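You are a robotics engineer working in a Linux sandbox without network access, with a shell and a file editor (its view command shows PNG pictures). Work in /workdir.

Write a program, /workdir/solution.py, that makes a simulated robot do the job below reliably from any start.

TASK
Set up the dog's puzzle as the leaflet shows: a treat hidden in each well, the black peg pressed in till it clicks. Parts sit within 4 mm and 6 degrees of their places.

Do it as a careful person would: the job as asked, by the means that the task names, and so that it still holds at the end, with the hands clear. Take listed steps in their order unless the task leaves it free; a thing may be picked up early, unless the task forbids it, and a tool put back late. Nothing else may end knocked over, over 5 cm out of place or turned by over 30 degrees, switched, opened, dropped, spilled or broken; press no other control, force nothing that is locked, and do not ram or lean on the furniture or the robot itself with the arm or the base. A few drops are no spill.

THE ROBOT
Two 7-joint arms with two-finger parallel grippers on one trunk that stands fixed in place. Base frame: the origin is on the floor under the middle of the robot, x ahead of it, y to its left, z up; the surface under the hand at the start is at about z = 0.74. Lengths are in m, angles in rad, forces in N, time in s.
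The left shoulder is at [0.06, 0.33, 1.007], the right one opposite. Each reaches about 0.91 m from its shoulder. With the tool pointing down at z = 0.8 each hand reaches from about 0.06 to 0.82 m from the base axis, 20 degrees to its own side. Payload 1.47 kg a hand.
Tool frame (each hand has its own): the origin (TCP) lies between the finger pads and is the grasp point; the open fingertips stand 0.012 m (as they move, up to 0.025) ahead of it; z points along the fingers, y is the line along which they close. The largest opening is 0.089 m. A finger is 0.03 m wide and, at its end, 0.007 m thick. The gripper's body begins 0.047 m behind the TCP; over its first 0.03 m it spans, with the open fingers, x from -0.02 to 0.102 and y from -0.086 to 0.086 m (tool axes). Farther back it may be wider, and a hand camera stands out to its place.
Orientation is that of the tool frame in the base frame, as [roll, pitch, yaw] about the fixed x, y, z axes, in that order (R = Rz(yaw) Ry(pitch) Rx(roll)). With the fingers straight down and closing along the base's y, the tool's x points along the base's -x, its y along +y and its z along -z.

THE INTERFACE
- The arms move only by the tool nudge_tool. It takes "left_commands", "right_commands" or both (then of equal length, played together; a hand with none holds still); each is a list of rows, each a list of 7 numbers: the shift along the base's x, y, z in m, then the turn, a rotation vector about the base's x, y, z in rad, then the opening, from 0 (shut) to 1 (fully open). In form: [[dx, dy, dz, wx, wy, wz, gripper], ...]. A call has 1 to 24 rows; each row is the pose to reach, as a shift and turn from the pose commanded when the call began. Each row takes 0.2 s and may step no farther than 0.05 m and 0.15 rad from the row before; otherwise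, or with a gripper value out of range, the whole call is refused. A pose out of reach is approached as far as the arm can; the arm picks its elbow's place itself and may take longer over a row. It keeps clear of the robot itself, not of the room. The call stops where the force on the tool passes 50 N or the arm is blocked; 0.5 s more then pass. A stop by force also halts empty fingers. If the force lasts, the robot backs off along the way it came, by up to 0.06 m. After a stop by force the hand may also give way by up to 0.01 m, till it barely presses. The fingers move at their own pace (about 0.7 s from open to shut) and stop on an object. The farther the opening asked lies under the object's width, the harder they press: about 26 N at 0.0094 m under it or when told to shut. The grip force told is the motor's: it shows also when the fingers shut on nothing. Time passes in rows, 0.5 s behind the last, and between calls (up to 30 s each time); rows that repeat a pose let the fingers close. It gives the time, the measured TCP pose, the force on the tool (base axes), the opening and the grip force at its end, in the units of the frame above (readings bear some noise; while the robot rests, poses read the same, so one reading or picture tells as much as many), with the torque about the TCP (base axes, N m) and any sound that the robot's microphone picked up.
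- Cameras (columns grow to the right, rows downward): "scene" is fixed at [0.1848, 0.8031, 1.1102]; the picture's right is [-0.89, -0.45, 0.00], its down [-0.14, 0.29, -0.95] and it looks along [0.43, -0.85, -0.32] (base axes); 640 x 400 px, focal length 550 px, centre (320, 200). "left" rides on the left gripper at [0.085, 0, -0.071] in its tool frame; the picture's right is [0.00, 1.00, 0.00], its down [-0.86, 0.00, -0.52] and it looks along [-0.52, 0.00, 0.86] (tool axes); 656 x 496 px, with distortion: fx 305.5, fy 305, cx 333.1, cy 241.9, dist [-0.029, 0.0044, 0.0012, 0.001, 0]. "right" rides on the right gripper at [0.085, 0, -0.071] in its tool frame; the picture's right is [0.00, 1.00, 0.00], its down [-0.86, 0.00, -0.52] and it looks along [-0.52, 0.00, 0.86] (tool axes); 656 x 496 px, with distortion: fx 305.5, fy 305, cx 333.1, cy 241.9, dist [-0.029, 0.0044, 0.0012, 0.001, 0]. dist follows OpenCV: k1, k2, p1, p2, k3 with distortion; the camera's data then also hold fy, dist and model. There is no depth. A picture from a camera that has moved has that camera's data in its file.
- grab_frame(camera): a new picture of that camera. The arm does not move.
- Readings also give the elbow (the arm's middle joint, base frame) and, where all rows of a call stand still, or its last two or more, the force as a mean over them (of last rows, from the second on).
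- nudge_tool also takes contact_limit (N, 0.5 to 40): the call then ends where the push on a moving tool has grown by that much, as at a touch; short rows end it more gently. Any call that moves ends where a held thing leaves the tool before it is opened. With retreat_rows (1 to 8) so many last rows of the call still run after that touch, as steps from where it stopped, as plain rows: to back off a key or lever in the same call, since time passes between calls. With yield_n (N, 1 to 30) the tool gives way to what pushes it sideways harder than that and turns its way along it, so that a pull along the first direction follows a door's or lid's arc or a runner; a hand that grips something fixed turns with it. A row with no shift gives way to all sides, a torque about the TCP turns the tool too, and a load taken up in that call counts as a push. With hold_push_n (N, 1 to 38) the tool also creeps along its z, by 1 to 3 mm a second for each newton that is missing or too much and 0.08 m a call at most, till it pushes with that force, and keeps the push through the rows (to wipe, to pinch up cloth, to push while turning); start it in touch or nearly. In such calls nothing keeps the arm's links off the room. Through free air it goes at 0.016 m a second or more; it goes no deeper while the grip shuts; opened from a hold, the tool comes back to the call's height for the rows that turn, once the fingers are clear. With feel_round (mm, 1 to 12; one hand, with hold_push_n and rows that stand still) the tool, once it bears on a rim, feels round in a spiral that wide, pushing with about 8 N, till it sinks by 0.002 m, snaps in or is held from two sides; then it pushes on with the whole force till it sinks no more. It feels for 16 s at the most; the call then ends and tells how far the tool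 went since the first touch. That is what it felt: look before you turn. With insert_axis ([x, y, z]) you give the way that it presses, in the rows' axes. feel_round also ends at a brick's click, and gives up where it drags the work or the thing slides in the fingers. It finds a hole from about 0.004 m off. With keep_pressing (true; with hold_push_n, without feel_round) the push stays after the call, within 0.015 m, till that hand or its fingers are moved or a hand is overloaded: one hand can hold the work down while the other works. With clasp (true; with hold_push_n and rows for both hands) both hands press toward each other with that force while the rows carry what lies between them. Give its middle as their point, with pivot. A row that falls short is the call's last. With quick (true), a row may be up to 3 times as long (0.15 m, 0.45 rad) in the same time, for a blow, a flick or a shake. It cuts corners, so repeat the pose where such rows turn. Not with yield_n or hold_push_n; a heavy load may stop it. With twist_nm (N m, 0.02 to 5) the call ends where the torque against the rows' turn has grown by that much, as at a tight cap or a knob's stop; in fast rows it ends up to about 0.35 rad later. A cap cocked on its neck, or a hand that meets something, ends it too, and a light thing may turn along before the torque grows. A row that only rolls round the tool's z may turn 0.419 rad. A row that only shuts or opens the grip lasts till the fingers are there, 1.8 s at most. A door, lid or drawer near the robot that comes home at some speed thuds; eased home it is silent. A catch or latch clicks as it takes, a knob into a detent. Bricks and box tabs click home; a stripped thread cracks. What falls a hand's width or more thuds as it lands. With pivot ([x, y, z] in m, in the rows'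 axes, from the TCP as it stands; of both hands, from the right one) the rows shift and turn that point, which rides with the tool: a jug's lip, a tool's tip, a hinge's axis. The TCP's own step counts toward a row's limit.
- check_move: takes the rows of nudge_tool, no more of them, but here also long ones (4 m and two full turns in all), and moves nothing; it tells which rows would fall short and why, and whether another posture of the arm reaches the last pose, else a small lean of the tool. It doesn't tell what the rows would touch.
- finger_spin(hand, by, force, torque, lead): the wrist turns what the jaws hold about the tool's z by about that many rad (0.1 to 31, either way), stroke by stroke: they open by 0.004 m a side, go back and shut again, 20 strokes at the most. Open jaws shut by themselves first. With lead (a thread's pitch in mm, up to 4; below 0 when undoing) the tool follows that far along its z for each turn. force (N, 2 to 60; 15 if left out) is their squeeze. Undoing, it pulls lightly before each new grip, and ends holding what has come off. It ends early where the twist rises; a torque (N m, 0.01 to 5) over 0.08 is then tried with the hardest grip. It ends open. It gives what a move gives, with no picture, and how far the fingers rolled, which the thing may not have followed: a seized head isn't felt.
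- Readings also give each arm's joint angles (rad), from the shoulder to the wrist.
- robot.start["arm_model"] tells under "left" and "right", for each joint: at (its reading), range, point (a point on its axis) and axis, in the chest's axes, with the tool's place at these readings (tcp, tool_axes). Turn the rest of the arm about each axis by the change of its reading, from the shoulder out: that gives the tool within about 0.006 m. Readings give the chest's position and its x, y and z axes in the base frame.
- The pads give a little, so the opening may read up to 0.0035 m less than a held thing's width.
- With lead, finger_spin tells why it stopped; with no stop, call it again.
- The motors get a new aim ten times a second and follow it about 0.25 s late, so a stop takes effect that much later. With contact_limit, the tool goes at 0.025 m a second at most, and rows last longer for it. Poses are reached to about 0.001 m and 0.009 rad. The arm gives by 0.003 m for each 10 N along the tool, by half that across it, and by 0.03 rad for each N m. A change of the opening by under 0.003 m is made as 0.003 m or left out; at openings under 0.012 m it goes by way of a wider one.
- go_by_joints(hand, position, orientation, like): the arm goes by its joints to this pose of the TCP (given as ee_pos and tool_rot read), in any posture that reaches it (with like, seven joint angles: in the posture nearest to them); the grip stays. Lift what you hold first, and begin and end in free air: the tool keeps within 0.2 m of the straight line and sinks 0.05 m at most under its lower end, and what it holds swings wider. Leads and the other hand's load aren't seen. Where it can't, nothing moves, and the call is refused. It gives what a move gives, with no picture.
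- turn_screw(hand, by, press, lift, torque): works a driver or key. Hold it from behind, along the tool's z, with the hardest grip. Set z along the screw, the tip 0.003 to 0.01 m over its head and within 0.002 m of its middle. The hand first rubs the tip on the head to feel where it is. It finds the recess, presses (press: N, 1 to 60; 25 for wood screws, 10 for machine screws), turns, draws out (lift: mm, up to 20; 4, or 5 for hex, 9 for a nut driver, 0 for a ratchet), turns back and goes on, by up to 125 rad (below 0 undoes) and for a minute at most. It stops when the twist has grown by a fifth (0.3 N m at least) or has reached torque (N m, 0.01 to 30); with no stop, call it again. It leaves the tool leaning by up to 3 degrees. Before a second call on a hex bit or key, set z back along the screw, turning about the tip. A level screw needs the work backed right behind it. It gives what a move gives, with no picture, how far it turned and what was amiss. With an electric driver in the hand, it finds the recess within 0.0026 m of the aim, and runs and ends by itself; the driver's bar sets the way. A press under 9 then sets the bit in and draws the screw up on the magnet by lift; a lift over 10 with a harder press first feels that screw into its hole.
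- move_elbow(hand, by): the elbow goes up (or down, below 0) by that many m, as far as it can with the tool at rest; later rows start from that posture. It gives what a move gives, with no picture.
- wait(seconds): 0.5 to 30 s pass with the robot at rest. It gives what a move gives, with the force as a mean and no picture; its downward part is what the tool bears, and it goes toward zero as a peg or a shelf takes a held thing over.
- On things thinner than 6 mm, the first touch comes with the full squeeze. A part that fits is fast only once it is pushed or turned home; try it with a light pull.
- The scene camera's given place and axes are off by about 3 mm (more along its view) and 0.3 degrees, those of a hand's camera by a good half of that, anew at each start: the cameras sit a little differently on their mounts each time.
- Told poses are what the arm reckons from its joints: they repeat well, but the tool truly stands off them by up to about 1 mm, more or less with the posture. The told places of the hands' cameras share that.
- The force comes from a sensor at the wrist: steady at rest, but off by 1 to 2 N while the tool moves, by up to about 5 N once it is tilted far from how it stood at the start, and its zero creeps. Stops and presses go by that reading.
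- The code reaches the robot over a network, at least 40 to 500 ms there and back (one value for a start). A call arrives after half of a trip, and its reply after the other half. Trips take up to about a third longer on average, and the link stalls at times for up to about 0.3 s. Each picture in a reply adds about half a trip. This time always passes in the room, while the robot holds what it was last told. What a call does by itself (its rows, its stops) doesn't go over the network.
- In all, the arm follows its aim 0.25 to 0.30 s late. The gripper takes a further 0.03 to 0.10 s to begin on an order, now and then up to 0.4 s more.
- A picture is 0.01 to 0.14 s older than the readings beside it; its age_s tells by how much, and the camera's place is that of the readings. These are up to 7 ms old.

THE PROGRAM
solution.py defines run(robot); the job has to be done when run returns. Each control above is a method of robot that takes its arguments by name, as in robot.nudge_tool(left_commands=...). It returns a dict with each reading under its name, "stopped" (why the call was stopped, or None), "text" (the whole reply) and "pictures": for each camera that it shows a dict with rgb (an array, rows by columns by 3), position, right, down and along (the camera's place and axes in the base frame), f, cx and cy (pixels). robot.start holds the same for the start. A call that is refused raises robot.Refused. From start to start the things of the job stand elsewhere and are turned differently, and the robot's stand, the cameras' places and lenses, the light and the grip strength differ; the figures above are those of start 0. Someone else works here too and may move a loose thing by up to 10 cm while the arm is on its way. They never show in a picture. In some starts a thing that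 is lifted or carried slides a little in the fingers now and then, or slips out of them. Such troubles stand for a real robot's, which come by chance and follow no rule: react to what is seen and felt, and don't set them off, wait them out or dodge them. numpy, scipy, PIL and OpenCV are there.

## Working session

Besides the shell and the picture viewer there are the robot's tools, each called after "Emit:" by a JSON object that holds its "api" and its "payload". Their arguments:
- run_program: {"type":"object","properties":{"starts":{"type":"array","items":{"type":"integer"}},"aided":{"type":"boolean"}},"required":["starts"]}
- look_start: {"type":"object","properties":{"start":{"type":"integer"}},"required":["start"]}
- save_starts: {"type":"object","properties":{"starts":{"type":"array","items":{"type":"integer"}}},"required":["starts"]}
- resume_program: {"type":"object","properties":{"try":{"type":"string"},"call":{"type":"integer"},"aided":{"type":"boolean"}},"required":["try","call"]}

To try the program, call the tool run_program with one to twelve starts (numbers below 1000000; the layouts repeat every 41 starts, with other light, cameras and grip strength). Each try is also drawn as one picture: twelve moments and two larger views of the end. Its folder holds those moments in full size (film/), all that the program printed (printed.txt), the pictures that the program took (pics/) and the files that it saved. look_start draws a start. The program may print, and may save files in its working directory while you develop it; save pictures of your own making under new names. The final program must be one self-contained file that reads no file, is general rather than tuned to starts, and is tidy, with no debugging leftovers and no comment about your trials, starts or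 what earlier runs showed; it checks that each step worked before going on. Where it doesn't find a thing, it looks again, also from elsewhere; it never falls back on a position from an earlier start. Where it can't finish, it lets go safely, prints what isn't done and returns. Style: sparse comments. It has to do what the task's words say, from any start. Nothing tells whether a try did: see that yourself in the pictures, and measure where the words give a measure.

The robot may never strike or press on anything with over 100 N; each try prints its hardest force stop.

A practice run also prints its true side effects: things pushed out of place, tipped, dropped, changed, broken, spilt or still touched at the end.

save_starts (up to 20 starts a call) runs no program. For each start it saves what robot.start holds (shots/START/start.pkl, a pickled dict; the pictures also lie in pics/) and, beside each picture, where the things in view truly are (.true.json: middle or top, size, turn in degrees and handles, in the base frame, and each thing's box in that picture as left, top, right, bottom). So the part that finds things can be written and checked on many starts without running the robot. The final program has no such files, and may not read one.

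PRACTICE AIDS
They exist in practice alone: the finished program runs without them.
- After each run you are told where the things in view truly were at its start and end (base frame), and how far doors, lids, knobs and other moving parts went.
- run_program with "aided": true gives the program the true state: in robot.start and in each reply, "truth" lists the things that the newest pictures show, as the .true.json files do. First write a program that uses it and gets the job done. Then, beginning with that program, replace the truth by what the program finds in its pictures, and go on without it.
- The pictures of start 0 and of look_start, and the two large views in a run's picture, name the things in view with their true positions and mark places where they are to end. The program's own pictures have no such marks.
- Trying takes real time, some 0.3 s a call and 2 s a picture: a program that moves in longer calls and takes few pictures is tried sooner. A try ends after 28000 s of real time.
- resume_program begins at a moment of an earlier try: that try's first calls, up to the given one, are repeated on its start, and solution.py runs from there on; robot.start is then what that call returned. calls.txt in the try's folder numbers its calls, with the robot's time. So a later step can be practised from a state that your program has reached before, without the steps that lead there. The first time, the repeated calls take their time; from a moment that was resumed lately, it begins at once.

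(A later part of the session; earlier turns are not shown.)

```bash
cd /workdir; ls; ls src old tools; wc -l src/*.py solution.py; cat src/z_dev.py
```

```text
old
pics
runs
shots
solution.py
src
start0
tools
view
old:
final_033.py
final_035.py
solution_ctx8.py
solution_run016.py
solution_v7.py
src1
src10
src11
src2
src3
src4
src5
src6
src7
src7b
src8
src9

src:
a_model.py
b_vision.py
c_search.py
d_arm.py
e_places.py
f_scene.py
g_motion.py
h_job.py
z_dev.py

tools:
base.py
build.sh
bystanders.py
caltest.py
cam.py
contact.py
dims.py
ed.py
endcheck.py
kin.py
lay.py
lg.sh
pegset.py
plantest.py
pv.py
raw.py
runs.py
shapefit.py
show.py
sim.py
spottest.py
strayset.py
t1.py
t10.py
t11.py
t12.py
t13.py
t14.py
t15.py
t16.py
t17.py
t18.py
t19.py
t2.py
t20.py
t21.py
t22.py
t23.py
t24.py
t25.py
t26.py
t27.py
t28.py
t29.py
t3.py
t30.py
t31.py
t32.py
t33.py
t34.py
t35.py
t36.py
t37.py
t38.py
t39.py
t4.py
t40.py
t41.py
t42.py
t43.py
t44.py
t45.py
t46.py
t47.py
t48.py
t49.py
t5.py
t50.py
t51.py
t52.py
t53.py
t54.py
t6.py
t7.py
t8.py
t9.py
truecheck.py
vis.py
wellset.py
why.py
   172 src/a_model.py
   203 src/b_vision.py
   190 src/c_search.py
   233 src/d_arm.py
   137 src/e_places.py
   235 src/f_scene.py
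   163 src/g_motion.py
   551 src/h_job.py
   154 src/z_dev.py
  1883 solution.py
  3921 total


# ======== dev tail
import time as _time, sys as _sys, pickle as _pickle
np.set_printoptions(precision=2, suppress=True, linewidth=220)
_looks = []
_log = open('log.txt', 'w')
import builtins as _b
def _p(*a): _b.print(*a, file=_log, flush=True)
def print(*a): _p(*a); _b.print('#%d' % _spy.n, *a)
_DROP = None and ({"treat":.1,"slider":.15,"lid":.2,"peg":.4},2,(.15,.98))
class _Spy:
    def __init__(s, r):
        s.r, s.start, s.Refused, s.n, s.truth, s.t, s.k = r, r.start, r.Refused, 0, r.start.get('truth'), 0, 0
        s.drops, s.rng = 0, np.random.default_rng(int(sum(p['rgb'].sum() for p in r.start.get('pictures', {}).values())))
    def __getattr__(s, name):
        def call(**k):
            f = _sys._getframe(1); chain = []
            while f and len(chain) < 2:
                n = f.f_code.co_name
                if not n.startswith(('<', '_')) and n not in ('nudge', 'follow', 'move', 'look', 'carry', 'go', 'lookouts', 'push'): chain.append(n)
                f = f.f_back
            s.n += 1; chain = '<'.join(chain)
            key = [a for a in k if a.endswith('commands')]
            arm = key and _job and getattr(_job, key[0].split('_')[0])
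            if _DROP and arm and arm.load and chain.startswith('hover<set_down') and len(k[key[0]]) > 5 and _spy.drops < _DROP[1] and s.rng.random() < _DROP[0].get(arm.load.kind, 0):
                rows = k[key[0]]; cut = int(len(rows) * s.rng.uniform(*_DROP[2])); rows = [list(r) for r in rows[:cut + 2]]; s.drops += 1
                for r in rows[cut:]: r[6] = (arm.opening + 0.02) / arm.widest
                s.r.nudge_tool(**{key[0]: rows}); s.r.nudge_tool(**{key[0]: [[0, 0, 0, 0, 0, 0, rows[-1][6]]] * 2}); s.n += 2
                o = s.r.nudge_tool(**{key[0]: [[0] * 6 + [arm.width / arm.widest]] * 2}); o['stopped'] = 'DEV DROP ' + arm.load.name
            else: o = getattr(s.r, name)(**k)
            if o.get('truth'): s.truth = o['truth']
            side = k.get('hand') or k.get('camera') or ('left' if 'left_commands' in k else 'right')
            opts = {a: b for a, b in k.items() if not a.endswith('commands') and a not in ('position', 'orientation', 'like')}
            if name == 'grab_frame': s.k += 1; s.chain = chain; _p('#%d LOOK %d %s %s' % (s.n, s.k, side, chain))
            else:
                extra = {a: b for a, b in o.items() if not a.startswith(('left', 'right', 'chest', 'stopped in')) and a not in ('text', 'pictures', 'time', 'truth') and b}
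                if 'stopped' in extra: extra['stopped'] = extra['stopped'].split('; the commanded')[0]
                _p('#%d t%.0f %s %s' % (s.n, o['time'], side[0], chain), opts or '', np.array(o[side + '_ee_pos']) * 1000, 'F', o[side + '_force'], 'op %.1f/%.0f' % (o[side + '_opening'] * 1000, o[side + '_grip_force']), extra or '', np.array(o[side + '_joint angles']) if name != 'nudge_tool' or extra or abs(o[side + '_joint angles'][2]) > .45 else '')
            return o
        return call
_NAMES = {'board': 'puzzle board', 'treat': 'dog treat', 'peg': 'locking peg'}
def _cmp(thing, T=None):
    T = thing.T if T is None else T
    if T is None: return 'None'
    c = apply(T, thing.middle)
    out = '%s %s yaw %.1f lean %.1f' % (thing.name, c * 1000, np.degrees(heading(T[:3, 0])), np.degrees(lean(T)))
    ts = [t for t in (_spy.truth or []) if t['name'] == _NAMES.get(thing.name, thing.name)]
    if ts:
        t = min(ts, key=lambda t: norm(c - t['centre']))
        out += ' | err %s yaw %s tilt %s' % ((c - t['centre']) * 1000, t['yaw'], t['tilt'])
    return out
def _after(name, show):
    f = getattr(Job, name)
    def _g(self, *a, **k):
        global _job; _job = self
        try: r = f(self, *a, **k)
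        except Trouble: _p('   ', name, 'FAILED', _last, _best); raise
        text = show(self, r, *a)
        if text: _p('   ', name, text)
        return r
    setattr(Job, name, _g)
_fit, _best_fit, _look, _last, _best, _job = fit, best_fit, Arm.look, '', '', None
def fit(thing, *a, **k):
    global _last
    r = _fit(thing, *a, **k); _last = '(%.2f)' % r[1]; return r
def best_fit(*a, **k):
    global _best
    r = _best_fit(*a, **k); _best = '[%.2f]' % r[0]; return r
def _l(arm, reply=None):
    v = _look(arm, reply)
    if reply is None:
        _looks.append(dict(side=arm.side, tool=arm.tool, opening=arm.opening, mount=arm.mount, grey=arm.grey, truth=_spy.truth, chain=_spy.chain, n=_spy.n,
                           things=[(t.name, t.T) for t in _job.things()] if _job else [], load=arm.load and arm.load.name, held=arm.held))
    return v
Arm.look = _l
_after('sight', lambda J, r, thing, *a: '%s %s %s' % (r, _best, _cmp(thing)))
_after('holds_treat', lambda J, r, v, c: '%s %s %s' % (r, c, _sq))
_after('note_stray', lambda J, r, v: '%s %s' % (_sq, [_cmp(t) for t in J.treats if t in J.riding]))
_after('count_treats', lambda J, r: '%s %d' % (sorted(J.filled), len(J.treats)))
_squares, _support, _sq, _sup = squares, support, '', ''
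def squares(*a):
    global _sq
    r = _squares(*a); _sq = '<%.2f>' % r[0].max(); return r
def support(*a):
    global _sup
    r = _support(*a); _sup = '{%.2f}' % r; return r
_after('sight_load', lambda J, r, arm, view: '%s grip %s axis %s %s' % (_last, grip_point(arm.load, arm.held) * 1000, arm.held[:3, 2], _cmp(arm.load)))
_after('track_board', lambda J, r, *a: '%s %s %s' % (_last, _sup, _cmp(J.board)))
_after('examine', lambda J, r, thing, T: '%s %s %s' % (r, _best, _cmp(thing)))
_after('lid_shows', lambda J, r, v, lid: '%s %s' % (r, _cmp(lid)))
_after('peg_in_hole', lambda J, r: '%s %s %s' % (r, _best, _cmp(J.peg)))
_after('calibrate', lambda J, r, arm: str(arm.mount * 1000))
_after('park', lambda J, r, arm: '')
_after('survey', lambda J, r: '\n      '.join(['%.2f ' % t.score + _cmp(t) for t in J.things()]))
_after('plan', lambda J, r, thing, places, arms=None: '' if arms else '%s %s cost %.2f %s' % (r[1] and r[1].side, thing.name, r[0], r[3]))
_after('stages', lambda J, r, *a: str(np.sort([s.cost for s in r])[:12]))
_run = run
def run(robot):
    global _spy
    _spy = _Spy(robot); t0 = _time.time()
    try: _run(_spy)
    finally:
        _pickle.dump(_looks, open('looks.pkl', 'wb'))
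        print('real %.0f cpu %.0f' % (_time.time() - t0, _time.process_time()))
_plan, _forced = Job.plan, []
def _fp(J, thing, places, arms=None):
    want = BY_ENDS
    if _FORCE and thing.kind == 'peg' and not arms and not _forced and int(J.robot.start['pictures']['scene']['rgb'].sum()) % 2:
        if thing.grip is not want: return (np.inf, None, None, None)
        _forced.append(1); print('FORCED', want)
    return _plan(J, thing, places, arms)
Job.plan = _fp
_FORCE = False
_RESUME = False
if _RESUME:
    _init, _ainit, _survey = Seeker.__init__, Arm.__init__, Job.survey
    def _ai(s, robot, side):
        _ainit(s, robot, side); s.widest = 0.0888
    def _si(s, robot):
        _p('keys', list(robot.start), list(robot.start.get('pictures', {})))
        robot.start = dict(robot.start)
        robot.start['pictures'] = {c: robot.r.grab_frame(camera=c)['pictures'][c] for c in ('left', 'right', 'scene')}
        _init(s, robot)
        for a in s.arms: a.grey = None
    def _sv(s):
        _survey(s)
        s.filled |= set(CHANNEL_WELLS)
        s.record(s.sliders['green'], s.board.T @ SLIDER_HOMES['green'])
        s.sliders['orange'].T = frame((.572, -.297, .74)); s.sliders['orange'].missing = True
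    _undone = Job.undone
    Job.undone = lambda s: [st for st in _undone(s) if 'slider' in st[0]]
    Job.inspect = lambda s: None
    Arm.__init__, Seeker.__init__, Job.survey = _ai, _si, _sv

_LIDTEST = False
_touch = Job.touch
def _t(J, arm, top):
    _touch(J, arm, top); _p('    TOUCH %.1f tilt %.2f' % ((arm.tip_height() - top[2]) * 1000, arm.pose[4]))
Job.touch = _t
_after('seated', lambda J, r, lid: '%s %s' % (r, _cmp(lid)))
if _LIDTEST:
    _hover, _dropped = Job.hover, set()
    def _h(J, arm, places):
        r = _hover(J, arm, places); lid = arm.load
        if lid.kind == 'lid' and lid not in _dropped and r[0].board:
            _dropped.add(lid); off = _spy.rng.choice([0, 1.5, 3, 5, 8]) * MM; a = _spy.rng.uniform(0, 6.28); h = _spy.rng.uniform(0.01, 0.03)
            print('DEV lid drop', lid.name, off, round(h, 3))
            arm.follow([r[1] + (off * np.cos(a), off * np.sin(a), h, 0, 0, 0)], 0.01)
            w = arm.width; arm.grip(0.04); arm.rise(0.04); arm.grip(w)
        return r
    Job.hover = _h
    _undone = Job.undone
    Job.undone = lambda s: [st for st in _undone(s) if 'lid' in st[0]]
```

```bash
cd /workdir; cat src/h_job.py
```

```text
# ---------------------------------------------------------------- looking round

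LOOKOUTS = [(0.45, 0.22), (0.78, 0.22), (0.78, -0.3), (0.45, -0.35), (0.55, -0.05), (0.4, 0.42), (0.6, -0.52)]


class Seeker(Mover):
    def __init__(self, robot):
        super().__init__(robot)
        self.filled = set()
        self.views = [arm.look(robot.start) for arm in self.arms]
        self.overview = View(robot.start["pictures"]["scene"])
        spot_leaflet(self.leaflet, self.views, self.overview)
        self.board.T = max(map(spot_board, self.views), key=lambda pair: pair[0])[1]

    def lookouts(self, first=()):
        for point, distance in [*first, *(((x, y, TABLE_Z), 0.36) for x, y in LOOKOUTS)]:
            try:
                yield self.view_of(self.by_nearness(np.array(point))[0], point, distance)
            except Trouble:
                continue

    def survey(self):
        views = list(self.views)
        for arm in self.arms:
            self.park(arm)
        self.find_board()
        for arm in (self.right, self.left):
            self.calibrate(arm)
        for view, arm in zip(views, self.arms):
            view.remount(arm.mount)
            self.note(view)
        for view in self.lookouts():
            views.append(view)
            self.note(view)
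            sure = all(thing.score > SURE[thing.kind] + 0.1 for thing in self.parts + [self.block])
            if sure and len(self.treats) >= len(WELLS) and self.leaflet.T is not None:
                break
        spot_leaflet(self.leaflet, views, self.overview)
        self.dish = [treat.centre for treat in self.treats]

    def find_board(self):
        if not any(map(self.seek_board, self.lookouts([] if self.board.T is None else [(self.board.centre, 0.33)]))):
            raise Trouble("the board was not found")

    def calibrate(self, arm):
        views = [self.view_of(arm, self.point((0, 0), FLOOR), 0.23, turn, slant)
                 for turn, slant in ((-1.5, 0), (0, 0.6), (0, 0), (1.5, 0))]
        mount, match = calibrate(self.board, views)
        if match < 0.55:
            raise Trouble("the board could not be measured")
        arm.mount = mount
        self.check_board(views[2])

    def locate(self, thing):
        """Finds a thing that has been moved or has fallen, however it lies."""
        first = [] if thing.T is None else [(np.r_[thing.centre[:2], TABLE_Z + 0.02], d) for d in (0.24, 0.36)]
        self.riding.pop(thing, None)
        thing.T = thing.grip = None
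        for view in self.lookouts(first):
            clear = view.without(self.solids(self.board) + self.lookalikes(thing))
            points = [there[:3, 3] for level in (0, FLOOR) for there, _ in glimpses(thing, clear, level, 0.008)
                      if self.over_board(there[:3, 3]) == bool(level)]
            if thing.kind == "lid" and self.lid_shows(view, thing):
                points.append(self.point(ROUND_WELLS[thing.colour], FLOOR))
            for point in sorted(points, key=lambda p: norm(p - view.T[:3, 3]))[:3]:
                if self.examine(thing, point + 0.012 * UP):
                    return
        raise Trouble("the %s was not found" % thing.name)

    def examine(self, thing, point):
        """Measures a thing from above and from two sides; tells whether it is there."""
        arm = self.handiest(point)
        views = [self.view_of(arm, point, 0.2, *way) for way in ((-1.3, 0.65), (0, 0), (1.3, 0.65))]
        return self.measure(thing, point, views)

    def check_well(self, colour):
        point = self.point(WELLS[colour], FLOOR)
        view = self.view_of(self.handiest(point), point, 0.17)
        self.check_board(view)
        if self.holds_treat(view, colour):
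            self.filled.add(colour)
        return colour in self.filled

    def check_slider(self, arm, slider):
        view = self.view_of(arm, slider.centre, 0.16)
        self.check_board(view)
        if not self.sight(slider, view):
            raise Trouble("the %s does not show in the channel" % slider.name)

    def unaccounted(self):
        return len(self.treats) + len(self.filled) < len(WELLS)

    def empty_wells(self, p, within):
        away = {c: norm(self.point(at, FLOOR)[:2] - p[:2]) for c, at in WELLS.items() if c not in self.filled}
        return [colour for colour in sorted(away, key=away.get) if away[colour] < within]

    def count_treats(self):
        """Looks for the treats that are not accounted for: in the wells, on the board and on the table."""
        lost = [treat for treat in self.treats if treat.missing]
        let_go = [treat for treat in lost if treat in self.riding]
        for treat in lost:
            self.treats.remove(treat)
            self.riding.pop(treat, None)
        for treat in lost:
            for colour in self.empty_wells(treat.centre, 0.15):
                if self.unaccounted():
                    self.check_well(colour)
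        if not self.unaccounted():
            return
        spots = [np.r_[treat.centre[:2], TABLE_Z + 0.03] for treat in lost]
        spots += [self.point(at, FLOOR) for at in ((-85, -45), (-85, 55), (85, 55), (85, -45))]
        views = []
        for view in self.lookouts([(point, 0.24) for point in spots]):
            views.append(view)
            self.note(view)
            if self.unaccounted() and len(views) == len(spots):
                self.note_stray(views)
            if not self.unaccounted():
                return
        for colour in self.empty_wells(self.board.centre, 0.2):
            self.check_well(colour)
        for treat in let_go:
            if self.unaccounted():      # put right into a well and seen nowhere else
                self.filled.update(self.empty_wells(treat.centre, 0.012))


# ---------------------------------------------------------------- taking and setting down

# How far over its place, in mm, a thing is just clear of the board.
CLEAR = {"treat": 9, "slider": 13, "lid": 11, "peg": 13}


def holds(arm, thing):
    return arm.opening > max(arm.width + 0.0018, ((thing.grip or GRIPS[thing.kind])[1] - 7) * MM)


class Handler(Seeker):
    def take(self, arm, thing, path, grasp):
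        """Closes the fingers on the thing."""
        _, width, opening, _ = grip_of(thing)
        self.park(arm.other)
        arm.width = opening
        arm.move(path, 0.04)
        view = self.look(arm)
        if thing in self.riding:
            self.check_board(view)
        if not self.sight(thing, view):
            raise Trouble("the %s is not where it was" % thing.name)
        self.note(view, thing)
        poses = grasps(thing, self.heights(thing), grasp[3])
        poses[:, 3] = grasp[3] + wrap(poses[:, 3] - grasp[3])
        change = norm((poses - grasp) / (0.02, 0.02, 0.02, 0.5, 0.12, 0.1))
        if not len(poses) or change.min() > 1:
            raise Trouble("the %s has shifted" % thing.name)
        grasp = poses[change.argmin()]
        arm.move([raised(grasp, 0.045), raised(grasp, 0.022)], 0.015)
        arm.follow([grasp], 0.004, contact_limit=4)
        thing.missing = True
        if norm(arm.pose[:3] - grasp[:3]) > (0.004 if thing.kind == "treat" else 0.003):    # on the dish's rim
            raise Trouble("the fingers did not get down to the %s" % thing.name)
        arm.grip(GENTLE if thing.kind == "treat" else 0)
        if not holds(arm, thing) or arm.opening > width + (0.008 if thing.kind == "treat" else 0.0025):
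            raise Trouble("the fingers did not close on the %s" % thing.name)
        held = inverse(arm.tool) @ thing.T
        if thing.kind == "treat":
            held = held @ frame(w=UP * wrap(np.arctan2(-held[1, 0], held[1, 1]), PI / 2))
        arm.load, arm.held, thing.missing = thing, frame((0, -grip_point(thing, held)[1], 0)) @ held, False
        self.riding.pop(thing, None)

    def carry(self, arm, path, step=0.03, **options):
        """Moves with a load; tells whether the tool got to the end."""
        arrived = arm.follow(path, step, **options)
        thing = arm.load
        thing.T = arm.tool @ arm.held
        if not arrived:
            arm.grip(arm.width)
        if not holds(arm, thing):
            arm.load, thing.missing = None, True
            raise Trouble("the %s slipped out of the fingers" % thing.name)
        return arrived

    def release(self, arm):
        thing, arm.load = arm.load, None
        self.record(thing, arm.tool @ arm.held)
        arm.grip(arm.opening + 0.007)
        arm.rise(0.06)

    def hover(self, arm, places):
        """Carries the load over the handiest of the places and measures both; returns the place and the tool's goal."""
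        thing = arm.load
        for _ in range(2):
            _, _, place, path = self.delivery(arm, thing, places, [(0, arm.pose, arm.q, arm.held)], self.heights(thing))
            if place is None:
                raise Trouble("there is no way to bring the %s" % thing.name)
            if not self.carry(arm, [*path[:CROSSING.stop], raised(path[-1], (CLEAR[thing.kind] + 22) * MM)]):
                raise Trouble("the %s hand was held up" % arm.side)
            view = self.look(arm)
            self.sight_load(arm, view)
            if not place.board or self.track_board(view):
                return place, place.tools(thing, arm.held, path[-1][3])
            self.carry(arm, [raised(arm.pose, 0.16)])
            if not self.seek_board(self.look(arm)):
                break
        raise Trouble("the board is not where it was")

    def set_down(self, arm, places):
        thing = arm.load
        place, goal = self.hover(arm, places)
        clear = CLEAR[thing.kind] * MM if place.board else 0.008
        for attempt in range(1 if thing.kind == "peg" else 3):      # a miss may have turned the peg in the fingers
            self.carry(arm, [raised(goal, arm.pose[2] - goal[2]), raised(goal, clear)], 0.01)
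            self.carry(arm, [raised(goal, 0 if place.board else -0.001)], 0.002, contact_limit=4)
            tight = thing.kind in ("peg", "lid") or (thing.kind == "slider" and attempt)
            if place.board and tight and arm.pose[2] - goal[2] > 0.003:
                arm.push(8, 3, feel_round=4)
                self.carry(arm, [raised(arm.pose, max(goal[2] - arm.pose[2], 0))], 0.003)
            if arm.pose[2] - goal[2] < (0.003 if place.board else 0.007):
                return self.release(arm)
            self.carry(arm, [raised(arm.pose, goal[2] + clear + 0.02 - arm.pose[2])], 0.005)
            view = self.look(arm)
            self.sight_load(arm, view)
            if place.board:
                self.check_board(view)
            goal = place.tools(thing, arm.held, goal[3])
        raise Trouble("the %s would not go down" % thing.name)

    def bring(self, thing, place):
        """Brings a thing to a place, by way of the table where one grasp won't do; returns the arm."""
        for _ in range(3):
            if thing.T is None or thing.missing:
                self.locate(thing)
            places, thing.grip = [place], None
            cost, arm, path, grasp = self.plan(thing, places)
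            if cost > 6:
                stages = self.stages(thing, place)
                for thing.grip in (None, BY_SHAFT, BY_ENDS) if thing.kind == "peg" and arm is None else (None,):
                    staged = self.plan(thing, [stage for stage in stages if stage.cost < cost - 1])
                    if staged[0] < cost:
                        places, (cost, arm, path, grasp) = stages, staged
                        break
            if arm is None:
                self.dislodge(thing)
                break
            self.take(arm, thing, path, grasp)
            if not self.carry(arm, [raised(arm.pose, 0.03)], 0.005, contact_limit=8):
                self.release(arm)
                break
            if thing.kind == "peg":
                self.sight_load(arm, self.look(arm))
            self.set_down(arm, places)
            if places[0] is place:
                return arm
            thing.missing = lean(thing.T) > 0.1 and thing.kind != "peg"
        thing.missing = True
        raise Trouble("there is no way to bring the %s" % thing.name)

    def poise(self, arm, aims):
        """Brings the ends of the shut fingers to the best of the aims, each (point, yaw, cost)."""
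        rows = np.array([(*point, yaw, tilt, 0, cost) for point, yaw, cost in aims for tilt in TILTS[:5]])
        ends, tilts = rows[:, :6], rows[:, 4]
        tip = np.c_[-0.013 * (tilts > 0), 0 * tilts, 0 * tilts + fingertip(0)]
        ends[:, :3] -= (tool_axes(ends) @ tip[..., None])[..., 0]
        self.park(arm.other)
        arm.width = 0
        self.go(arm, ends, 6 * tilts + rows[:, 6])

    def touch(self, arm, top):
        self.poise(arm, [(top + 0.018 * UP, yaw, 0) for yaw in np.arange(12) * PI / 6])
        arm.follow([raised(arm.pose, -0.031)], 0.003, contact_limit=3)

    def dislodge(self, thing):
        """Gets a thing that is hemmed in to where there is room for the fingers, by one means or another."""
        thing.grip, thing.missing = None, True
        if thing is self.peg and thing in self.riding and abs(self.offset(thing, PEG_DROP)[1]) < 0.025:
            self.draw_out(thing)
        elif self.setbacks % 2 and thing.kind != "treat":
            self.tug(thing)
        elif self.setbacks:
            self.shove(thing)

    def ways_out(self, thing, far):
        """Directions in which the thing might be moved so far along the table, as (cost, direction)."""
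        others, body, moved = self.heights(thing), apply(thing.T, thing.points), copy.copy(thing)
        for yaw in np.arange(16) * PI / 8:
            way = frame(w=UP * yaw)[:3, 0]
            moved.T = frame(far * way) @ thing.T
            swept = body + np.linspace(0.005, far, 8)[:, None, None] * way
            blocked = np.mean(swept[..., 2] < others.under(swept) - 0.003)
            reach = min(norm(moved.centre - arm.shoulder) for arm in self.arms)
            yield 50 * blocked + 10 * reach + 3 * (not len(grasps(moved, others))), way

    def tug(self, thing):
        """Pinches a part, however that turns it, and draws it along."""
        shift = 0.07 * min(self.ways_out(thing, 0.07), key=lambda pair: pair[0])[1]
        thing.grip = ANYHOW
        arm, path, grasp = self.plan_shift(thing, shift)
        self.park(arm.other)
        arm.width = opening = grip_of(thing)[2]
        arm.move(path, 0.04)
        arm.follow([grasp], 0.004, contact_limit=3)
        arm.grip(0)
        arm.follow([arm.pose + np.r_[shift + 0.001 * UP, 0, 0, 0]], 0.004, contact_limit=6)
        arm.grip(opening)
        arm.rise(0.08)

    def shove(self, thing):
        """Pushes a thing along with the shut fingers."""
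        arm, others, body, aims = self.handiest(thing.centre), self.heights(thing), apply(thing.T, thing.points), []
        for cost, way in self.ways_out(thing, 0.05):
            behind = thing.centre + way * (((body - thing.centre) @ way).min() - 0.02)
            behind[2] = body[:, 2].min() + 0.008
            track = apply(frame(behind, UP * heading(way)), grid((-9, 60), (-17, 17), (0, 0), (15, 7, 1)))
            if others.gap(track) > 0:
                aims += [(behind + 0.02 * UP, heading(way) + side, cost) for side in (-PI / 2, PI / 2)]
        if not aims:
            raise Trouble("there is no room beside the %s" % thing.name)
        self.poise(arm, aims)
        arm.move([raised(arm.pose, -0.02)], 0.004, contact_limit=4)
        way = np.r_[arm.tool[:2, 1] * np.sign(arm.tool[:3, 1] @ (thing.centre - arm.pose[:3])), 0, 0, 0, 0]
        arm.follow([arm.pose + 0.065 * way], 0.004, contact_limit=5)
        arm.follow([arm.pose - 0.02 * way], 0.005, contact_limit=5)
        arm.rise(0.08)

    def draw_out(self, peg):
        """Draws a peg that lies between the channel's lips to the bay, where there is room for the fingers."""
        arm, way = self.handiest(peg.centre), self.board.T[:3, 0]
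        self.touch(arm, apply(peg.T, 0.018 * UP) + 0.0065 * UP)     # on its shaft; by its head it would tip up
        way = way * (way @ (self.point(BAY, FLOOR) - peg.centre))
        arm.follow([arm.pose + np.r_[way, 0, 0, 0]], 0.004, hold_push_n=2, insert_axis=[0, 0, -1])
        arm.aim = arm.tool
        arm.rise(0.06)
        self.record(peg, frame(way) @ peg.T)
        self.check_slider(arm, self.sliders["purple"])

    def back_off(self):
        """Sets down what is held and lifts the hands clear."""
        for arm in self.arms:
            thing = arm.load
            if thing:
                leans = (PEG_LEAN, 1.1, 0.8, 0.5) if thing.kind == "peg" else (0,)
                try:
                    self.set_down(arm, [Place(frame(at) @ leaning(k * PI / 4, by), cost=-3 * (by - leans[0]))
                                        for at in self.free_spots(thing, arm) for by in leans
                                        for k in range(8 if by else 1)])
                except Trouble:
                    if arm.load:
                        arm.follow([raised(arm.pose, TABLE_Z - arm.pose[2])], 0.003, contact_limit=4)
                        self.release(arm)
                thing.missing = True
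            if arm.pose[2] < TABLE_Z + 0.11:
                if arm.width < arm.opening - 0.003:
                    arm.grip(arm.opening + 0.008)
                arm.rise(TABLE_Z + 0.12 - arm.pose[2])


# ---------------------------------------------------------------- the leaflet's steps

class Job(Handler):
    def __init__(self, robot):
        super().__init__(robot)
        self.locked, self.covered = False, set()

    def fill(self, wells):
        """Drops a treat into one of the wells, the farthest first so that none is carried over a full one."""
        self.count_treats()
        empty = [colour for colour in wells if colour not in self.filled]
        if not empty:
            return
        if not self.treats:
            raise Trouble("there is no treat left")
        treat = min(self.treats, key=lambda treat: (treat not in self.riding, norm(treat.centre - self.board.centre)))
        if treat not in self.riding and all(norm(treat.centre - p) > 0.006 for p in self.dish):
            treat.missing = not self.examine(treat, treat.centre)
            if treat.missing:
                raise Trouble("a treat is not where it was")
        colour = max(empty, key=lambda colour: norm(self.point(WELLS[colour], FLOOR) - treat.centre))
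        self.bring(treat, Place(TREAT_DROPS[colour], self.board, PI / 2))
        treat.missing = True
        if not self.check_well(colour):
            raise Trouble("no treat shows in the %s well" % colour)
        self.treats.remove(treat)
        self.riding.pop(treat)

    def entered(self, slider):
        return not slider.missing and slider in self.riding and in_channel(self.riding[slider])

    def slide(self, slider):
        home = SLIDER_HOMES[slider.colour]
        for _ in range(5):
            if slider.T is None or slider.missing:
                self.locate(slider)
            if not self.entered(slider):
                self.bring(slider, Place(on_board(BAY, FLOOR), self.board, PI))
            elif abs(self.offset(slider, home)[0]) > 0.002:
                self.shift(slider, home)
            else:
                return
        raise Trouble("the %s is not in its place" % slider.name)

    def shift(self, slider, home):
        """Moves a slider along the channel by its knob."""
        arm, path, grasp = self.plan_shift(slider, -self.offset(slider, home)[0] * self.board.T[:3, 0])
        self.take(arm, slider, path, grasp)
        slider.T = arm.tool @ arm.held
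        way = np.r_[self.board.T[:2, :2] @ -self.offset(slider, home)[:2], 0.0005, 0, 0, 0]
        for part in line(arm.pose, arm.pose + way, 3)[0]:
            if not self.carry(arm, [part], 0.005, contact_limit=6):
                break
        self.release(arm)
        self.check_slider(arm, slider)

    def peg_in_hole(self):
        """Looks straight down for the peg's round head over the hole."""
        point = self.point(PEG_HOLE, PEG_LOOSE + PEG_LENGTH)
        view = self.view_of(self.handiest(point), point, 0.15)
        self.check_board(view)
        loose = self.board.T @ on_board(PEG_HOLE, PEG_LOOSE)
        score, T = best_fit(self.peg, [loose], [self.isolate(self.peg, view, loose)], LEVEL, (10, 6, 4, 3))
        if score < 0.55 or norm(T[:2, 3] - loose[:2, 3]) > 0.004:
            return False
        self.record(self.peg, loose)
        return True

    def lock(self):
        near = self.peg.T is not None and norm(self.peg.centre[:2] - self.point(PEG_HOLE, 0)[:2]) < 0.04
        if not (near and self.peg_in_hole()):
            self.peg.missing |= near
            self.bring(self.peg, Place(PEG_DROP, self.board))
            if not self.peg_in_hole():
                raise Trouble("the peg is not in its hole")
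        self.press(self.handiest(self.peg.centre))

    def press(self, arm):
        """Presses the peg home with the shut fingers."""
        top = self.point(PEG_HOLE, PEG_LOOSE + PEG_LENGTH)
        self.touch(arm, top)

        def standing():
            """How far the peg, felt by the fingers, stands above its home."""
            return arm.tip_height() - top[2] + (PEG_LOOSE - PEG_HOME) * MM

        if standing() > (FLOOR - PEG_HOME - 3) * MM:
            self.peg.T = None
            raise Trouble("the peg stands beside its hole")
        heard = False
        for force in (14, 26, 34, 38):
            if standing() > 0.003:
                heard |= arm.push(force, 8, yield_n=2)
        if standing() > 0.003:
            arm.follow([raised(arm.pose, -0.014)], 0.001, yield_n=2)
        left = standing()
        arm.rise(0.06)
        if not (abs(left) < 0.0025 or (heard and abs(left) < 0.004)):
            raise Trouble("the peg did not click in")
        self.record(self.peg, self.board.T @ on_board(PEG_HOLE, PEG_HOME))
        self.locked = True

    def seated(self, lid):
        """Whether a lid that is in doubt sits in its well, by a look from aside and by the height of its knob."""
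        point = self.point(ROUND_WELLS[lid.colour], FLOOR)
        if lid.T is not None and norm(lid.centre[:2] - point[:2]) > 0.05:
            return False
        arm = self.handiest(point)
        view = self.view_of(arm, point, 0.2, slant=0.4)
        self.check_board(view)
        if not self.lid_shows(view, lid):
            return False
        self.record(lid, self.board.T @ LID_HOMES[lid.colour])
        top = apply(lid.T, LID_HEIGHT * MM * UP)
        self.touch(arm, top)
        lid.missing = abs(arm.tip_height() - top[2]) > 0.002
        arm.rise(0.06)
        return not lid.missing

    def cover(self, lid):
        if not (lid.missing and self.seated(lid)):
            view = self.look(self.bring(lid, Place(LID_HOMES[lid.colour], self.board)))
            self.check_board(view)
            self.record(lid, self.board.T @ LID_HOMES[lid.colour])
            if not self.lid_shows(view, lid):
                lid.missing = True
                raise Trouble("the %s does not show in its ring" % lid.name)
        self.covered.add(lid)

    def inspect(self):
        """Looks the lids over once more; the peg keeps the sliders where they are."""
        for lid in self.lids.values():
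            view = self.view_of(self.handiest(lid.centre), lid.centre, 0.2)
            self.check_board(view)
            if not self.lid_shows(view, lid):
                lid.missing = True
                self.covered.discard(lid)

    def insist(self, action):
        for self.setbacks in range(12):
            try:
                if self.board.missing:
                    self.find_board()
                return action()
            except (Trouble, self.robot.Refused) as trouble:
                print("Trying again:", trouble)
                self.back_off()
        raise Trouble("too many setbacks")

    def undone(self):
        """The steps still to do, in the leaflet's order."""
        steps = []
        if not self.filled >= set(CHANNEL_WELLS):
            steps.append(("treats in the channel", self.fill, CHANNEL_WELLS))
        for slider in self.sliders.values():
            if not self.entered(slider) or abs(self.offset(slider, SLIDER_HOMES[slider.colour])[0]) > 0.003:
                steps.append((slider.name, self.slide, slider))
        if not self.locked:
            steps.append(("peg", self.lock))
        if not self.filled >= set(ROUND_WELLS):
            steps.append(("treats in the ringed wells", self.fill, ROUND_WELLS))
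        for lid in self.lids.values():
            if lid not in self.covered:
                steps.append((lid.name, self.cover, lid))
        return steps

    def next_step(self):
        for _, action, *args in self.undone()[:1]:
            action(*args)

    def work(self):
        self.insist(self.survey)
        for _ in range(24):
            if not self.undone():
                self.insist(self.inspect)
            if not self.undone():
                return
            self.insist(self.next_step)


def run(robot):
    job = Job(robot)
    try:
        job.work()
    except Exception as trouble:
        print("Stopped:", trouble)
    for arm in job.arms:
        try:
            job.back_off()
            job.park(arm)
        except (Trouble, robot.Refused) as trouble:
            print("The %s hand stays where it is:" % arm.side, trouble)
    left = [step[0] for step in job.undone()]
    print("Not done: " + ", ".join(left) if left else "The puzzle is set up.")
```

```bash
cd /workdir; cat src/e_places.py src/g_motion.py; cat tools/build.sh
```

```text
# ---------------------------------------------------------------- grasps and places

CARRY = 0.08
# Per kind, in mm: the grip point's height on the thing, its width there, the opening to come with,
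# and the height on the thing that the fingers must stay above.
GRIPS = {"treat": (12.5, 17, 27, 6.5), "slider": (28, 21, 42, 16), "lid": (33, 21, 44, 16), "peg": (45, 23, 38, -99)}
RIM_GRIPS = {"slider": (3.5, 56, 74, -99), "lid": (9.5, 52, 70, -99)}      # for when it lies on its knob
BY_SHAFT, BY_ENDS = (12, 13, 26, -99), (26, 52, 66, -99)                    # for a peg that is hemmed in
ANYHOW = (14, 40, 66, -99)      # only to draw a part along the table
GENTLE = 0.0125     # the opening to ask for on a treat, which is brittle
TILTS = (0, 0.18, 0.35, 0.5, 0.62, 0.74, 0.84, 0.93)
ASIDES = MM * np.array([0, -4, 4, -8, 8, -11, 11])


def tipped(thing):
    return thing.kind in RIM_GRIPS and lean(thing.T) > 1.2


def grip_of(thing):
    return MM * np.array(thing.grip or (RIM_GRIPS if tipped(thing) else GRIPS)[thing.kind])


def grip_point(thing, T=None):
    return apply(thing.T if T is None else T, UP * grip_of(thing)[0])


def grasps(thing, heights, yaw=0.0):
    """Tool poses that take the thing by its knob, rim, head or upper half."""
    if thing.kind == "treat":
        square = heading(thing.T[:3, 0]) + np.arange(4) * PI / 2
        poses = deepest(thing, heights, square, TILTS[:4])
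        for askew in (0, 0.2, 0.4, 0.6, 0.78):
            if not len(poses):
                poses = np.vstack([deepest(thing, heights, np.r_[square - askew, square + askew], TILTS[:5], aside)
                                   for aside in ASIDES])
        return poses
    if thing.grip is ANYHOW:
        poses = np.vstack([deepest(thing, heights, np.arange(24) * PI / 12, TILTS[:6], aside) for aside in ASIDES[::3]])
        across = (apply(thing.T, thing.points) - poses[:, None, :3]) @ tool_axes(poses)[..., 1:2]
        return poses[abs(across).max((1, 2)) < grip_of(thing)[2] / 2 - 0.003]
    if lean(thing.T) < 0.1:
        yaws = yaw + np.arange(24) * PI / 12
        stretched = [deepest(thing, heights, yaws, [TILTS[-2]], aside) for aside in (-0.002, 0.003)]
        return np.vstack([deepest(thing, heights, yaws, TILTS), *stretched])
    if thing.grip is BY_ENDS:
        yaws = heading(thing.T[:3, 2]) + np.array([-PI, PI]) / 2
        return np.vstack([deepest(thing, heights, yaws, TILTS[:4], aside) for aside in ASIDES])
    poses = []
    for roll in (0,) if thing.kind == "slider" else (0, -0.14, 0.14, -0.26, 0.26):      # about its axis, for reach
        askew = np.arcsin(np.clip(np.tan(roll) / np.tan(lean(thing.T)), -1, 1))
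        yaws = heading(thing.T[:3, 2]) + np.array([askew, PI - askew])
        poses.append(deepest(thing, heights, yaws, TILTS + (-0.18, -0.35, -0.5), roll=roll))
    return np.vstack(poses)


def deepest(thing, heights, yaws, tilts, aside=None, roll=0.0):
    """For each yaw and tilt the deepest grasp that there is room for, if any; aside is off the pads' middle."""
    _, width, opening, floor = grip_of(thing)
    poses = np.array([[(0, 0, 0, yaw, tilt, roll)] * 12 for tilt in tilts for yaw in yaws], float)
    axes, tilt = tool_axes(poses), poses[..., 4]
    inward = np.linspace(0.012, 0.003 if lean(thing.T) > 0.1 else 0.001, 12) + 0 * tilt
    aside = np.clip(-0.02 * tilt, -0.008, 0.008) if aside is None else aside + 0 * tilt
    on_pad = np.stack([aside, 0 * tilt, fingertip(width) - inward], -1)
    poses[..., :3] = grip_point(thing) - (axes @ on_pad[..., None])[..., 0]
    tips, bulk = (poses[..., None, :3] + np.vstack(points) @ axes.swapaxes(-1, -2)
                  for points in zip(hand_points(width), hand_points(opening)))
    own = apply(inverse(thing.T), tips)
    room = ((heights.gap(tips) > 0.002) & (heights.gap(bulk, True) > 0.009)
            & ((own[..., 2] > floor) | (norm(own[..., :2]) > 0.04)).all(-1))
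    return poses[np.arange(len(poses)), room.argmax(1)][room.any(1)]


class Place:
    """A pose to set a thing down in, given in the board's frame or else the base's."""

    def __init__(self, T, board=None, period=None, cost=0.0):
        self.T, self.board, self.period, self.cost = T, board, period, cost

    def pose(self):
        return self.board.T @ self.T if self.board else self.T

    def tools(self, thing, held, near=None):
        """Tool poses that put the thing there, or the one nearest to a yaw; held is its pose in the tool's frame."""
        T, axis = self.pose(), held[:3, 2]
        level = np.array([0, 0, 0, 0, np.arctan2(axis[0], -axis[2]), -np.arcsin(axis[1])])
        if thing.grip is BY_ENDS:
            yaws, tilts, level = np.array([heading(T[:3, 2]) + np.sign(axis[1]) * PI / 2]), 0, np.zeros(6)
        elif lean(T) > 0.1:
            yaws, tilts = heading(T[:3, 2]) + np.array([0, PI]), wrap(level[4] + lean(T) * np.array([-1, 1]))
        elif self.period:
            yaws = heading(T[:3, 0]) - heading(tool_axes(level) @ held[:3, 0]) + np.arange(0, 6.2, self.period)
            tilts = level[4]
        else:
            yaws, tilts = (near or 0) + np.arange(18) * PI / 9, level[4]
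        poses = np.tile(level, (len(yaws), 1))
        poses[:, 3], poses[:, 4] = (near or 0) + wrap(yaws - (near or 0)), tilts
        poses[:, :3] = T[:3, 3] - tool_axes(poses) @ held[:3, 3]
        if not self.board:
            poses[:, 2] = TABLE_Z - lowest(thing, held, poses)
        return poses if near is None else poses[abs(poses[:, 3] - near).argmin()]


def lowest(thing, held, poses):
    """Height of the held thing's lowest point over the TCP."""
    return (tool_axes(poses)[..., 2, :] @ apply(held, thing.points).T).min(-1)


def on_board(at, z):
    return frame(MM * np.array([*at, z]))


# The sliders end a little deeper than their wells' middles, which leaves the peg room.
SLIDER_HOMES = {c: on_board((x, CHANNEL_Y), FLOOR) for c, x in zip(CHANNEL_WELLS, (-110.3, -59.6, -8.8))}
LID_HOMES = {c: on_board(at, FLOOR - 7) for c, at in ROUND_WELLS.items()}
# A treat is let go where the fingers stay clear of the board and of the channel's lips.
TREAT_DROPS = {c: on_board(at, FLOOR + (3 if c in CHANNEL_WELLS else -3)) for c, at in WELLS.items()}
PEG_DROP = on_board(PEG_HOLE, FLOOR - 8)


def cruise(start, ends, height):
    """Paths that rise to the height, cross over and come down to the ends."""
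    start, ends = np.broadcast_arrays(np.atleast_2d(start), np.atleast_2d(ends))
    a, b = (raised(pose, np.maximum(height - pose[:, 2], 0)) for pose in (start, ends))
    return np.concatenate([line(start, a, CROSSING.start), line(a, b, len(CROSSING)), line(b, ends, 3)], 1)


def variants(paths, shoulder):
    """Crossings as they are, with less tilt in their middle to spare the wrist, and drawn in towards the shoulder."""
    eased, drawn = paths.copy(), paths.copy()
    phase = np.linspace(0, PI, len(CROSSING) + 1)[1:]
    eased[:, CROSSING, 4] *= 1 - 0.85 * np.sin(phase) ** 2
    a, b = (paths[:, k - 1, None, :2] for k in (CROSSING.start, CROSSING.stop))
    along = a + (b - a) * np.sin(phase[:, None] / 2) ** 2
    drawn[:, CROSSING, :2] = along + 0.2 * np.sin(phase[:, None]) * (shoulder[:2] - along)
    return np.concatenate([paths, eased, drawn])


# ---------------------------------------------------------------- getting about

class Mover(Scene):
    def __init__(self, robot):
        super().__init__()
        self.robot = robot
        self.left, self.right = self.arms = Arm(robot, "left"), Arm(robot, "right")
        self.left.other, self.right.other = self.right, self.left
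        self.random, self.setbacks = np.random.default_rng(0), 0

    def by_nearness(self, point):
        return sorted(self.arms, key=lambda arm: norm(point - arm.shoulder))

    def handiest(self, point):
        """The arm that is at work near the point, or else the nearer one."""
        busy = [arm for arm in self.arms if norm(point - arm.pose[:3]) < 0.2 and self.setbacks < 2]
        return (busy + self.by_nearness(point))[0]

    def route(self, arm, ends, height, heights, opening, q=None, start=None, then=None, loads=None):
        """Rehearses crossings to the ends and the paths that follow them; returns costs, paths and joints."""
        direct = cruise(arm.pose if start is None else start, ends, height)
        q = np.broadcast_to(arm.q if q is None else q, (len(direct), 7))
        paths = variants(direct, arm.shoulder)
        whole = paths if then is None else np.concatenate([paths, np.concatenate([then] * 3)], 1)
        loads = np.zeros((len(direct), 1, 3)) if loads is None else loads
        cost, q = arm.rehearse(np.concatenate([q] * 3), whole, heights, opening, np.concatenate([loads] * 3))
        best = cost.reshape(3, -1).argmin(0) * len(direct) + np.arange(len(direct))
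        # After a setback, other ways than the cheapest get their turn.
        variety = 0.4 * min(max(self.setbacks - 1, 0), 3) * self.random.random(len(best))
        return cost[best] + variety, paths[best], q[best]

    def go(self, arm, ends, extra=0.0):
        """Takes the empty hand to the cheapest of the ends."""
        ends, heights = arm.unwound(ends), self.heights()
        cost, paths, _ = self.route(arm, ends, TABLE_Z + 0.12, heights, arm.width)
        if not np.isfinite(cost).any():
            raise Trouble("the %s hand found no way" % arm.side)
        berth = heights.berth(ends[:, None, :3] + np.vstack(hand_points(arm.width)) @ tool_axes(ends).swapaxes(1, 2))
        best = (cost + extra + 10 * (berth < 0.03)).argmin()
        arm.move(paths[best], 0.04)
        if abs(arm.q[2]) > 0.45 and berth[best] > 0.08:
            arm.swing_to(arm.pose)

    def park(self, arm):
        aside = np.array([0.36, 0.46 * np.sign(arm.shoulder[1]), 1.0])
        if norm(arm.pose[:3] - aside) > 0.01:
            try:
                self.go(arm, [(*aside, yaw, 0, 0) for yaw in np.linspace(-1.5, 1.5, 7)])
            except Trouble:
                arm.rise(max(aside[2] - arm.pose[2], 0))
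                arm.swing_to(np.r_[aside, 0, 0, 0])
            arm.parked_q = arm.q
        if norm(arm.pose[:3] - aside) > 0.01:
            raise Trouble("the %s hand could not get out of the way" % arm.side)

    def view_of(self, arm, point, distance, turn=None, slant=0.0):
        """A picture of the point, about so far slanted from above and so turned from the arm's outward direction."""
        self.park(arm.other)
        outward = heading(np.array(point) - arm.shoulder)
        turns, insistence = np.r_[np.linspace(-2, 2, 9), turn or 0], 0.2 if turn is None else 3
        ends = np.array([(0, 0, 0, outward + by, tilt, 0) for by in turns for tilt in (-0.25, 0, 0.2, 0.4, 0.6, 0.8)])
        angle = CAMERA_PITCH - 0.13
        sight = tool_axes(ends) @ (-np.sin(angle), 0, np.cos(angle))
        ends[:, :3] = point - distance * sight - tool_axes(ends) @ CAMERA
        blocked = self.heights().gap(point - np.linspace(0.025, 0.1, 16)[:, None] * sight[:, None]) < 0
        arm.width = arm.widest
        astray = insistence * abs(ends[:, 3] - outward - turns[-1])
        self.go(arm, ends, 3 * abs(ends[:, 4] + slant - angle) + 3 * blocked + astray)
        return self.look(arm)

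    def approaches(self, arm, thing, heights, shift=None):
        """Grasps, with the cost, path and joints of getting over each and of lifting or shifting from there."""
        poses = arm.unwound(grasps(thing, heights))
        if not len(poses):
            return poses, np.zeros(0), None, None
        overs = raised(poses, 0.05)
        ends = poses if shift is None else poses + np.r_[shift, 0, 0, 0]
        then = np.concatenate([line(overs, poses, 4), line(poses, ends, 1 if shift is None else 8),
                               line(ends, raised(ends, 0.05), 1)], 1)
        cost, paths, joints = self.route(arm, overs, TABLE_Z + 0.11, heights, grip_of(thing)[2], then=then)
        return poses, cost + abs(poses[:, 4:]) @ (1.5, 6), paths, joints

    def plan_shift(self, thing, shift):
        """The arm, path and grasp with which to move a thing along without lifting it."""
        heights = self.heights(thing)
        for arm in sorted(self.arms, key=lambda arm: arm is not self.handiest(thing.centre)):
            poses, cost, paths, _ = self.approaches(arm, thing, heights, shift)
            if np.isfinite(cost).any():
                return arm, paths[cost.argmin()], poses[cost.argmin()]
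        raise Trouble("there is no way to shift the %s" % thing.name)

    def delivery(self, arm, thing, places, starts, heights):
        """The cheapest way on from one of the starts, each (cost, pose, joints, held): cost, index, place and path."""
        steep = 3 * (thing.kind == "peg")       # seen from above, its head hides its shaft
        ways = sorted(((start[0] + place.cost + 1.5 * abs(end[4]) + steep * (end[4] > 0.6), i, place, end)
                       for i, start in enumerate(starts) for place in places
                       for end in arm.unwound(place.tools(thing, start[3])) if -0.75 < end[4] < 1.0),
                      key=lambda way: way[0])
        best = (np.inf, None, None, None)
        for first in range(0, len(ways), 200):
            cost, index, owners, ends = map(np.array, zip(*ways[first:first + 200]))
            if cost[0] + 0.8 >= best[0]:
                break
            _, poses, joints, helds = map(np.array, zip(*(starts[i] for i in index)))
            low = [lowest(thing, held, way).min() for held, way in zip(helds, line(poses, ends, 4))]
            loads = np.array([apply(held, thing.points[::5]) for held in helds])
            more, paths, _ = self.route(arm, ends, TABLE_Z + CARRY - np.array(low), heights,
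                                        grip_of(thing)[1] + 0.006, joints, poses, loads=loads)
            k = (cost + more).argmin()
            if cost[k] + more[k] < best[0]:
                best = (cost[k] + more[k], index[k], owners[k], paths[k])
        return best

    def plan(self, thing, places, arms=None):
        """The best way to bring the thing to one of the places: cost, arm, path to the thing and grasp."""
        heights, best = self.heights(thing), (np.inf, None, None, None)
        for arm in arms or self.by_nearness(thing.centre):
            if best[0] < 3:
                break
            poses, cost, paths, joints = self.approaches(arm, thing, heights)
            usable = np.flatnonzero(np.isfinite(cost))
            starts = [(cost[k], paths[k, -1], joints[k], inverse(tool_frame(poses[k])) @ thing.T) for k in usable]
            total, i, _, _ = self.delivery(arm, thing, places, starts, heights)
            if total < best[0]:
                best = (total, arm, paths[usable[i]], poses[usable[i]])
        return best

    def free_spots(self, thing, arm):
        """Clear places on the table, handiest for the arm first."""
        heights, ring = self.heights(thing), lathe((0, 0), (25, 0), (50, 0), (70, 0), sides=16)
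        spots = np.array([(x, y, TABLE_Z) for x in np.arange(0.3, 0.8, 0.03) for y in np.arange(-0.54, 0.5, 0.03)])
        clear = heights.gap(spots[:, None] + ring, True) > -0.001
        for point in self.dish:
            clear &= norm(spots[:, :2] - point[:2]) > 0.11
        spots = spots[clear]
        handy = norm(spots[:, :2] - arm.shoulder[:2] * (1, 0.8) - (0.47, 0))
        chosen = []
        for spot_at in spots[np.argsort(handy)]:
            if all(norm(spot_at - other) > 0.1 for other in chosen):
                chosen.append(spot_at)
        return chosen[:3]

    def stages(self, thing, place):
        """Places on the table from which the thing can be brought to its place, at the cost of that."""
        was, stages = thing.T, []
        around = np.arange(12) * PI / 6
        # Let go at a slant, a tipped part falls back on its foot; failing that, it is laid where there is room.
        slants = {0.75: 0, 0.95: 0.7, 2.1: 6} if tipped(thing) else {}
        for arm in self.by_nearness(thing.centre):
            for spot_at in self.free_spots(thing, arm):
                for turn in [leaning(yaw, PEG_LEAN) for yaw in around] if thing.kind == "peg" else [np.eye(4)]:
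                    thing.T = frame(spot_at - MM * UP) @ resting(thing, turn)       # a little low, for a margin
                    there_already = norm(thing.T[:3, 3] - was[:3, 3]) < 0.01
                    cost = np.inf if there_already else self.plan(thing, [place], [arm])[0]
                    stages.append(Place(thing.T, cost=cost))
                    stages += [Place(thing.T @ leaning(yaw, by), cost=cost + slants[by])
                               for by in slants for yaw in around]
                thing.T = was
                if thing.kind == "peg" and min(stage.cost for stage in stages) < 5:
                    return stages
        return stages
#!/bin/bash
cd /workdir
if [ "$1" = final ]; then cat src/[a-y]_*.py > solution.py; else cat src/[a-z]_*.py > solution.py; fi
python -m py_compile solution.py && wc -l solution.py; rm -rf __pycache__
```

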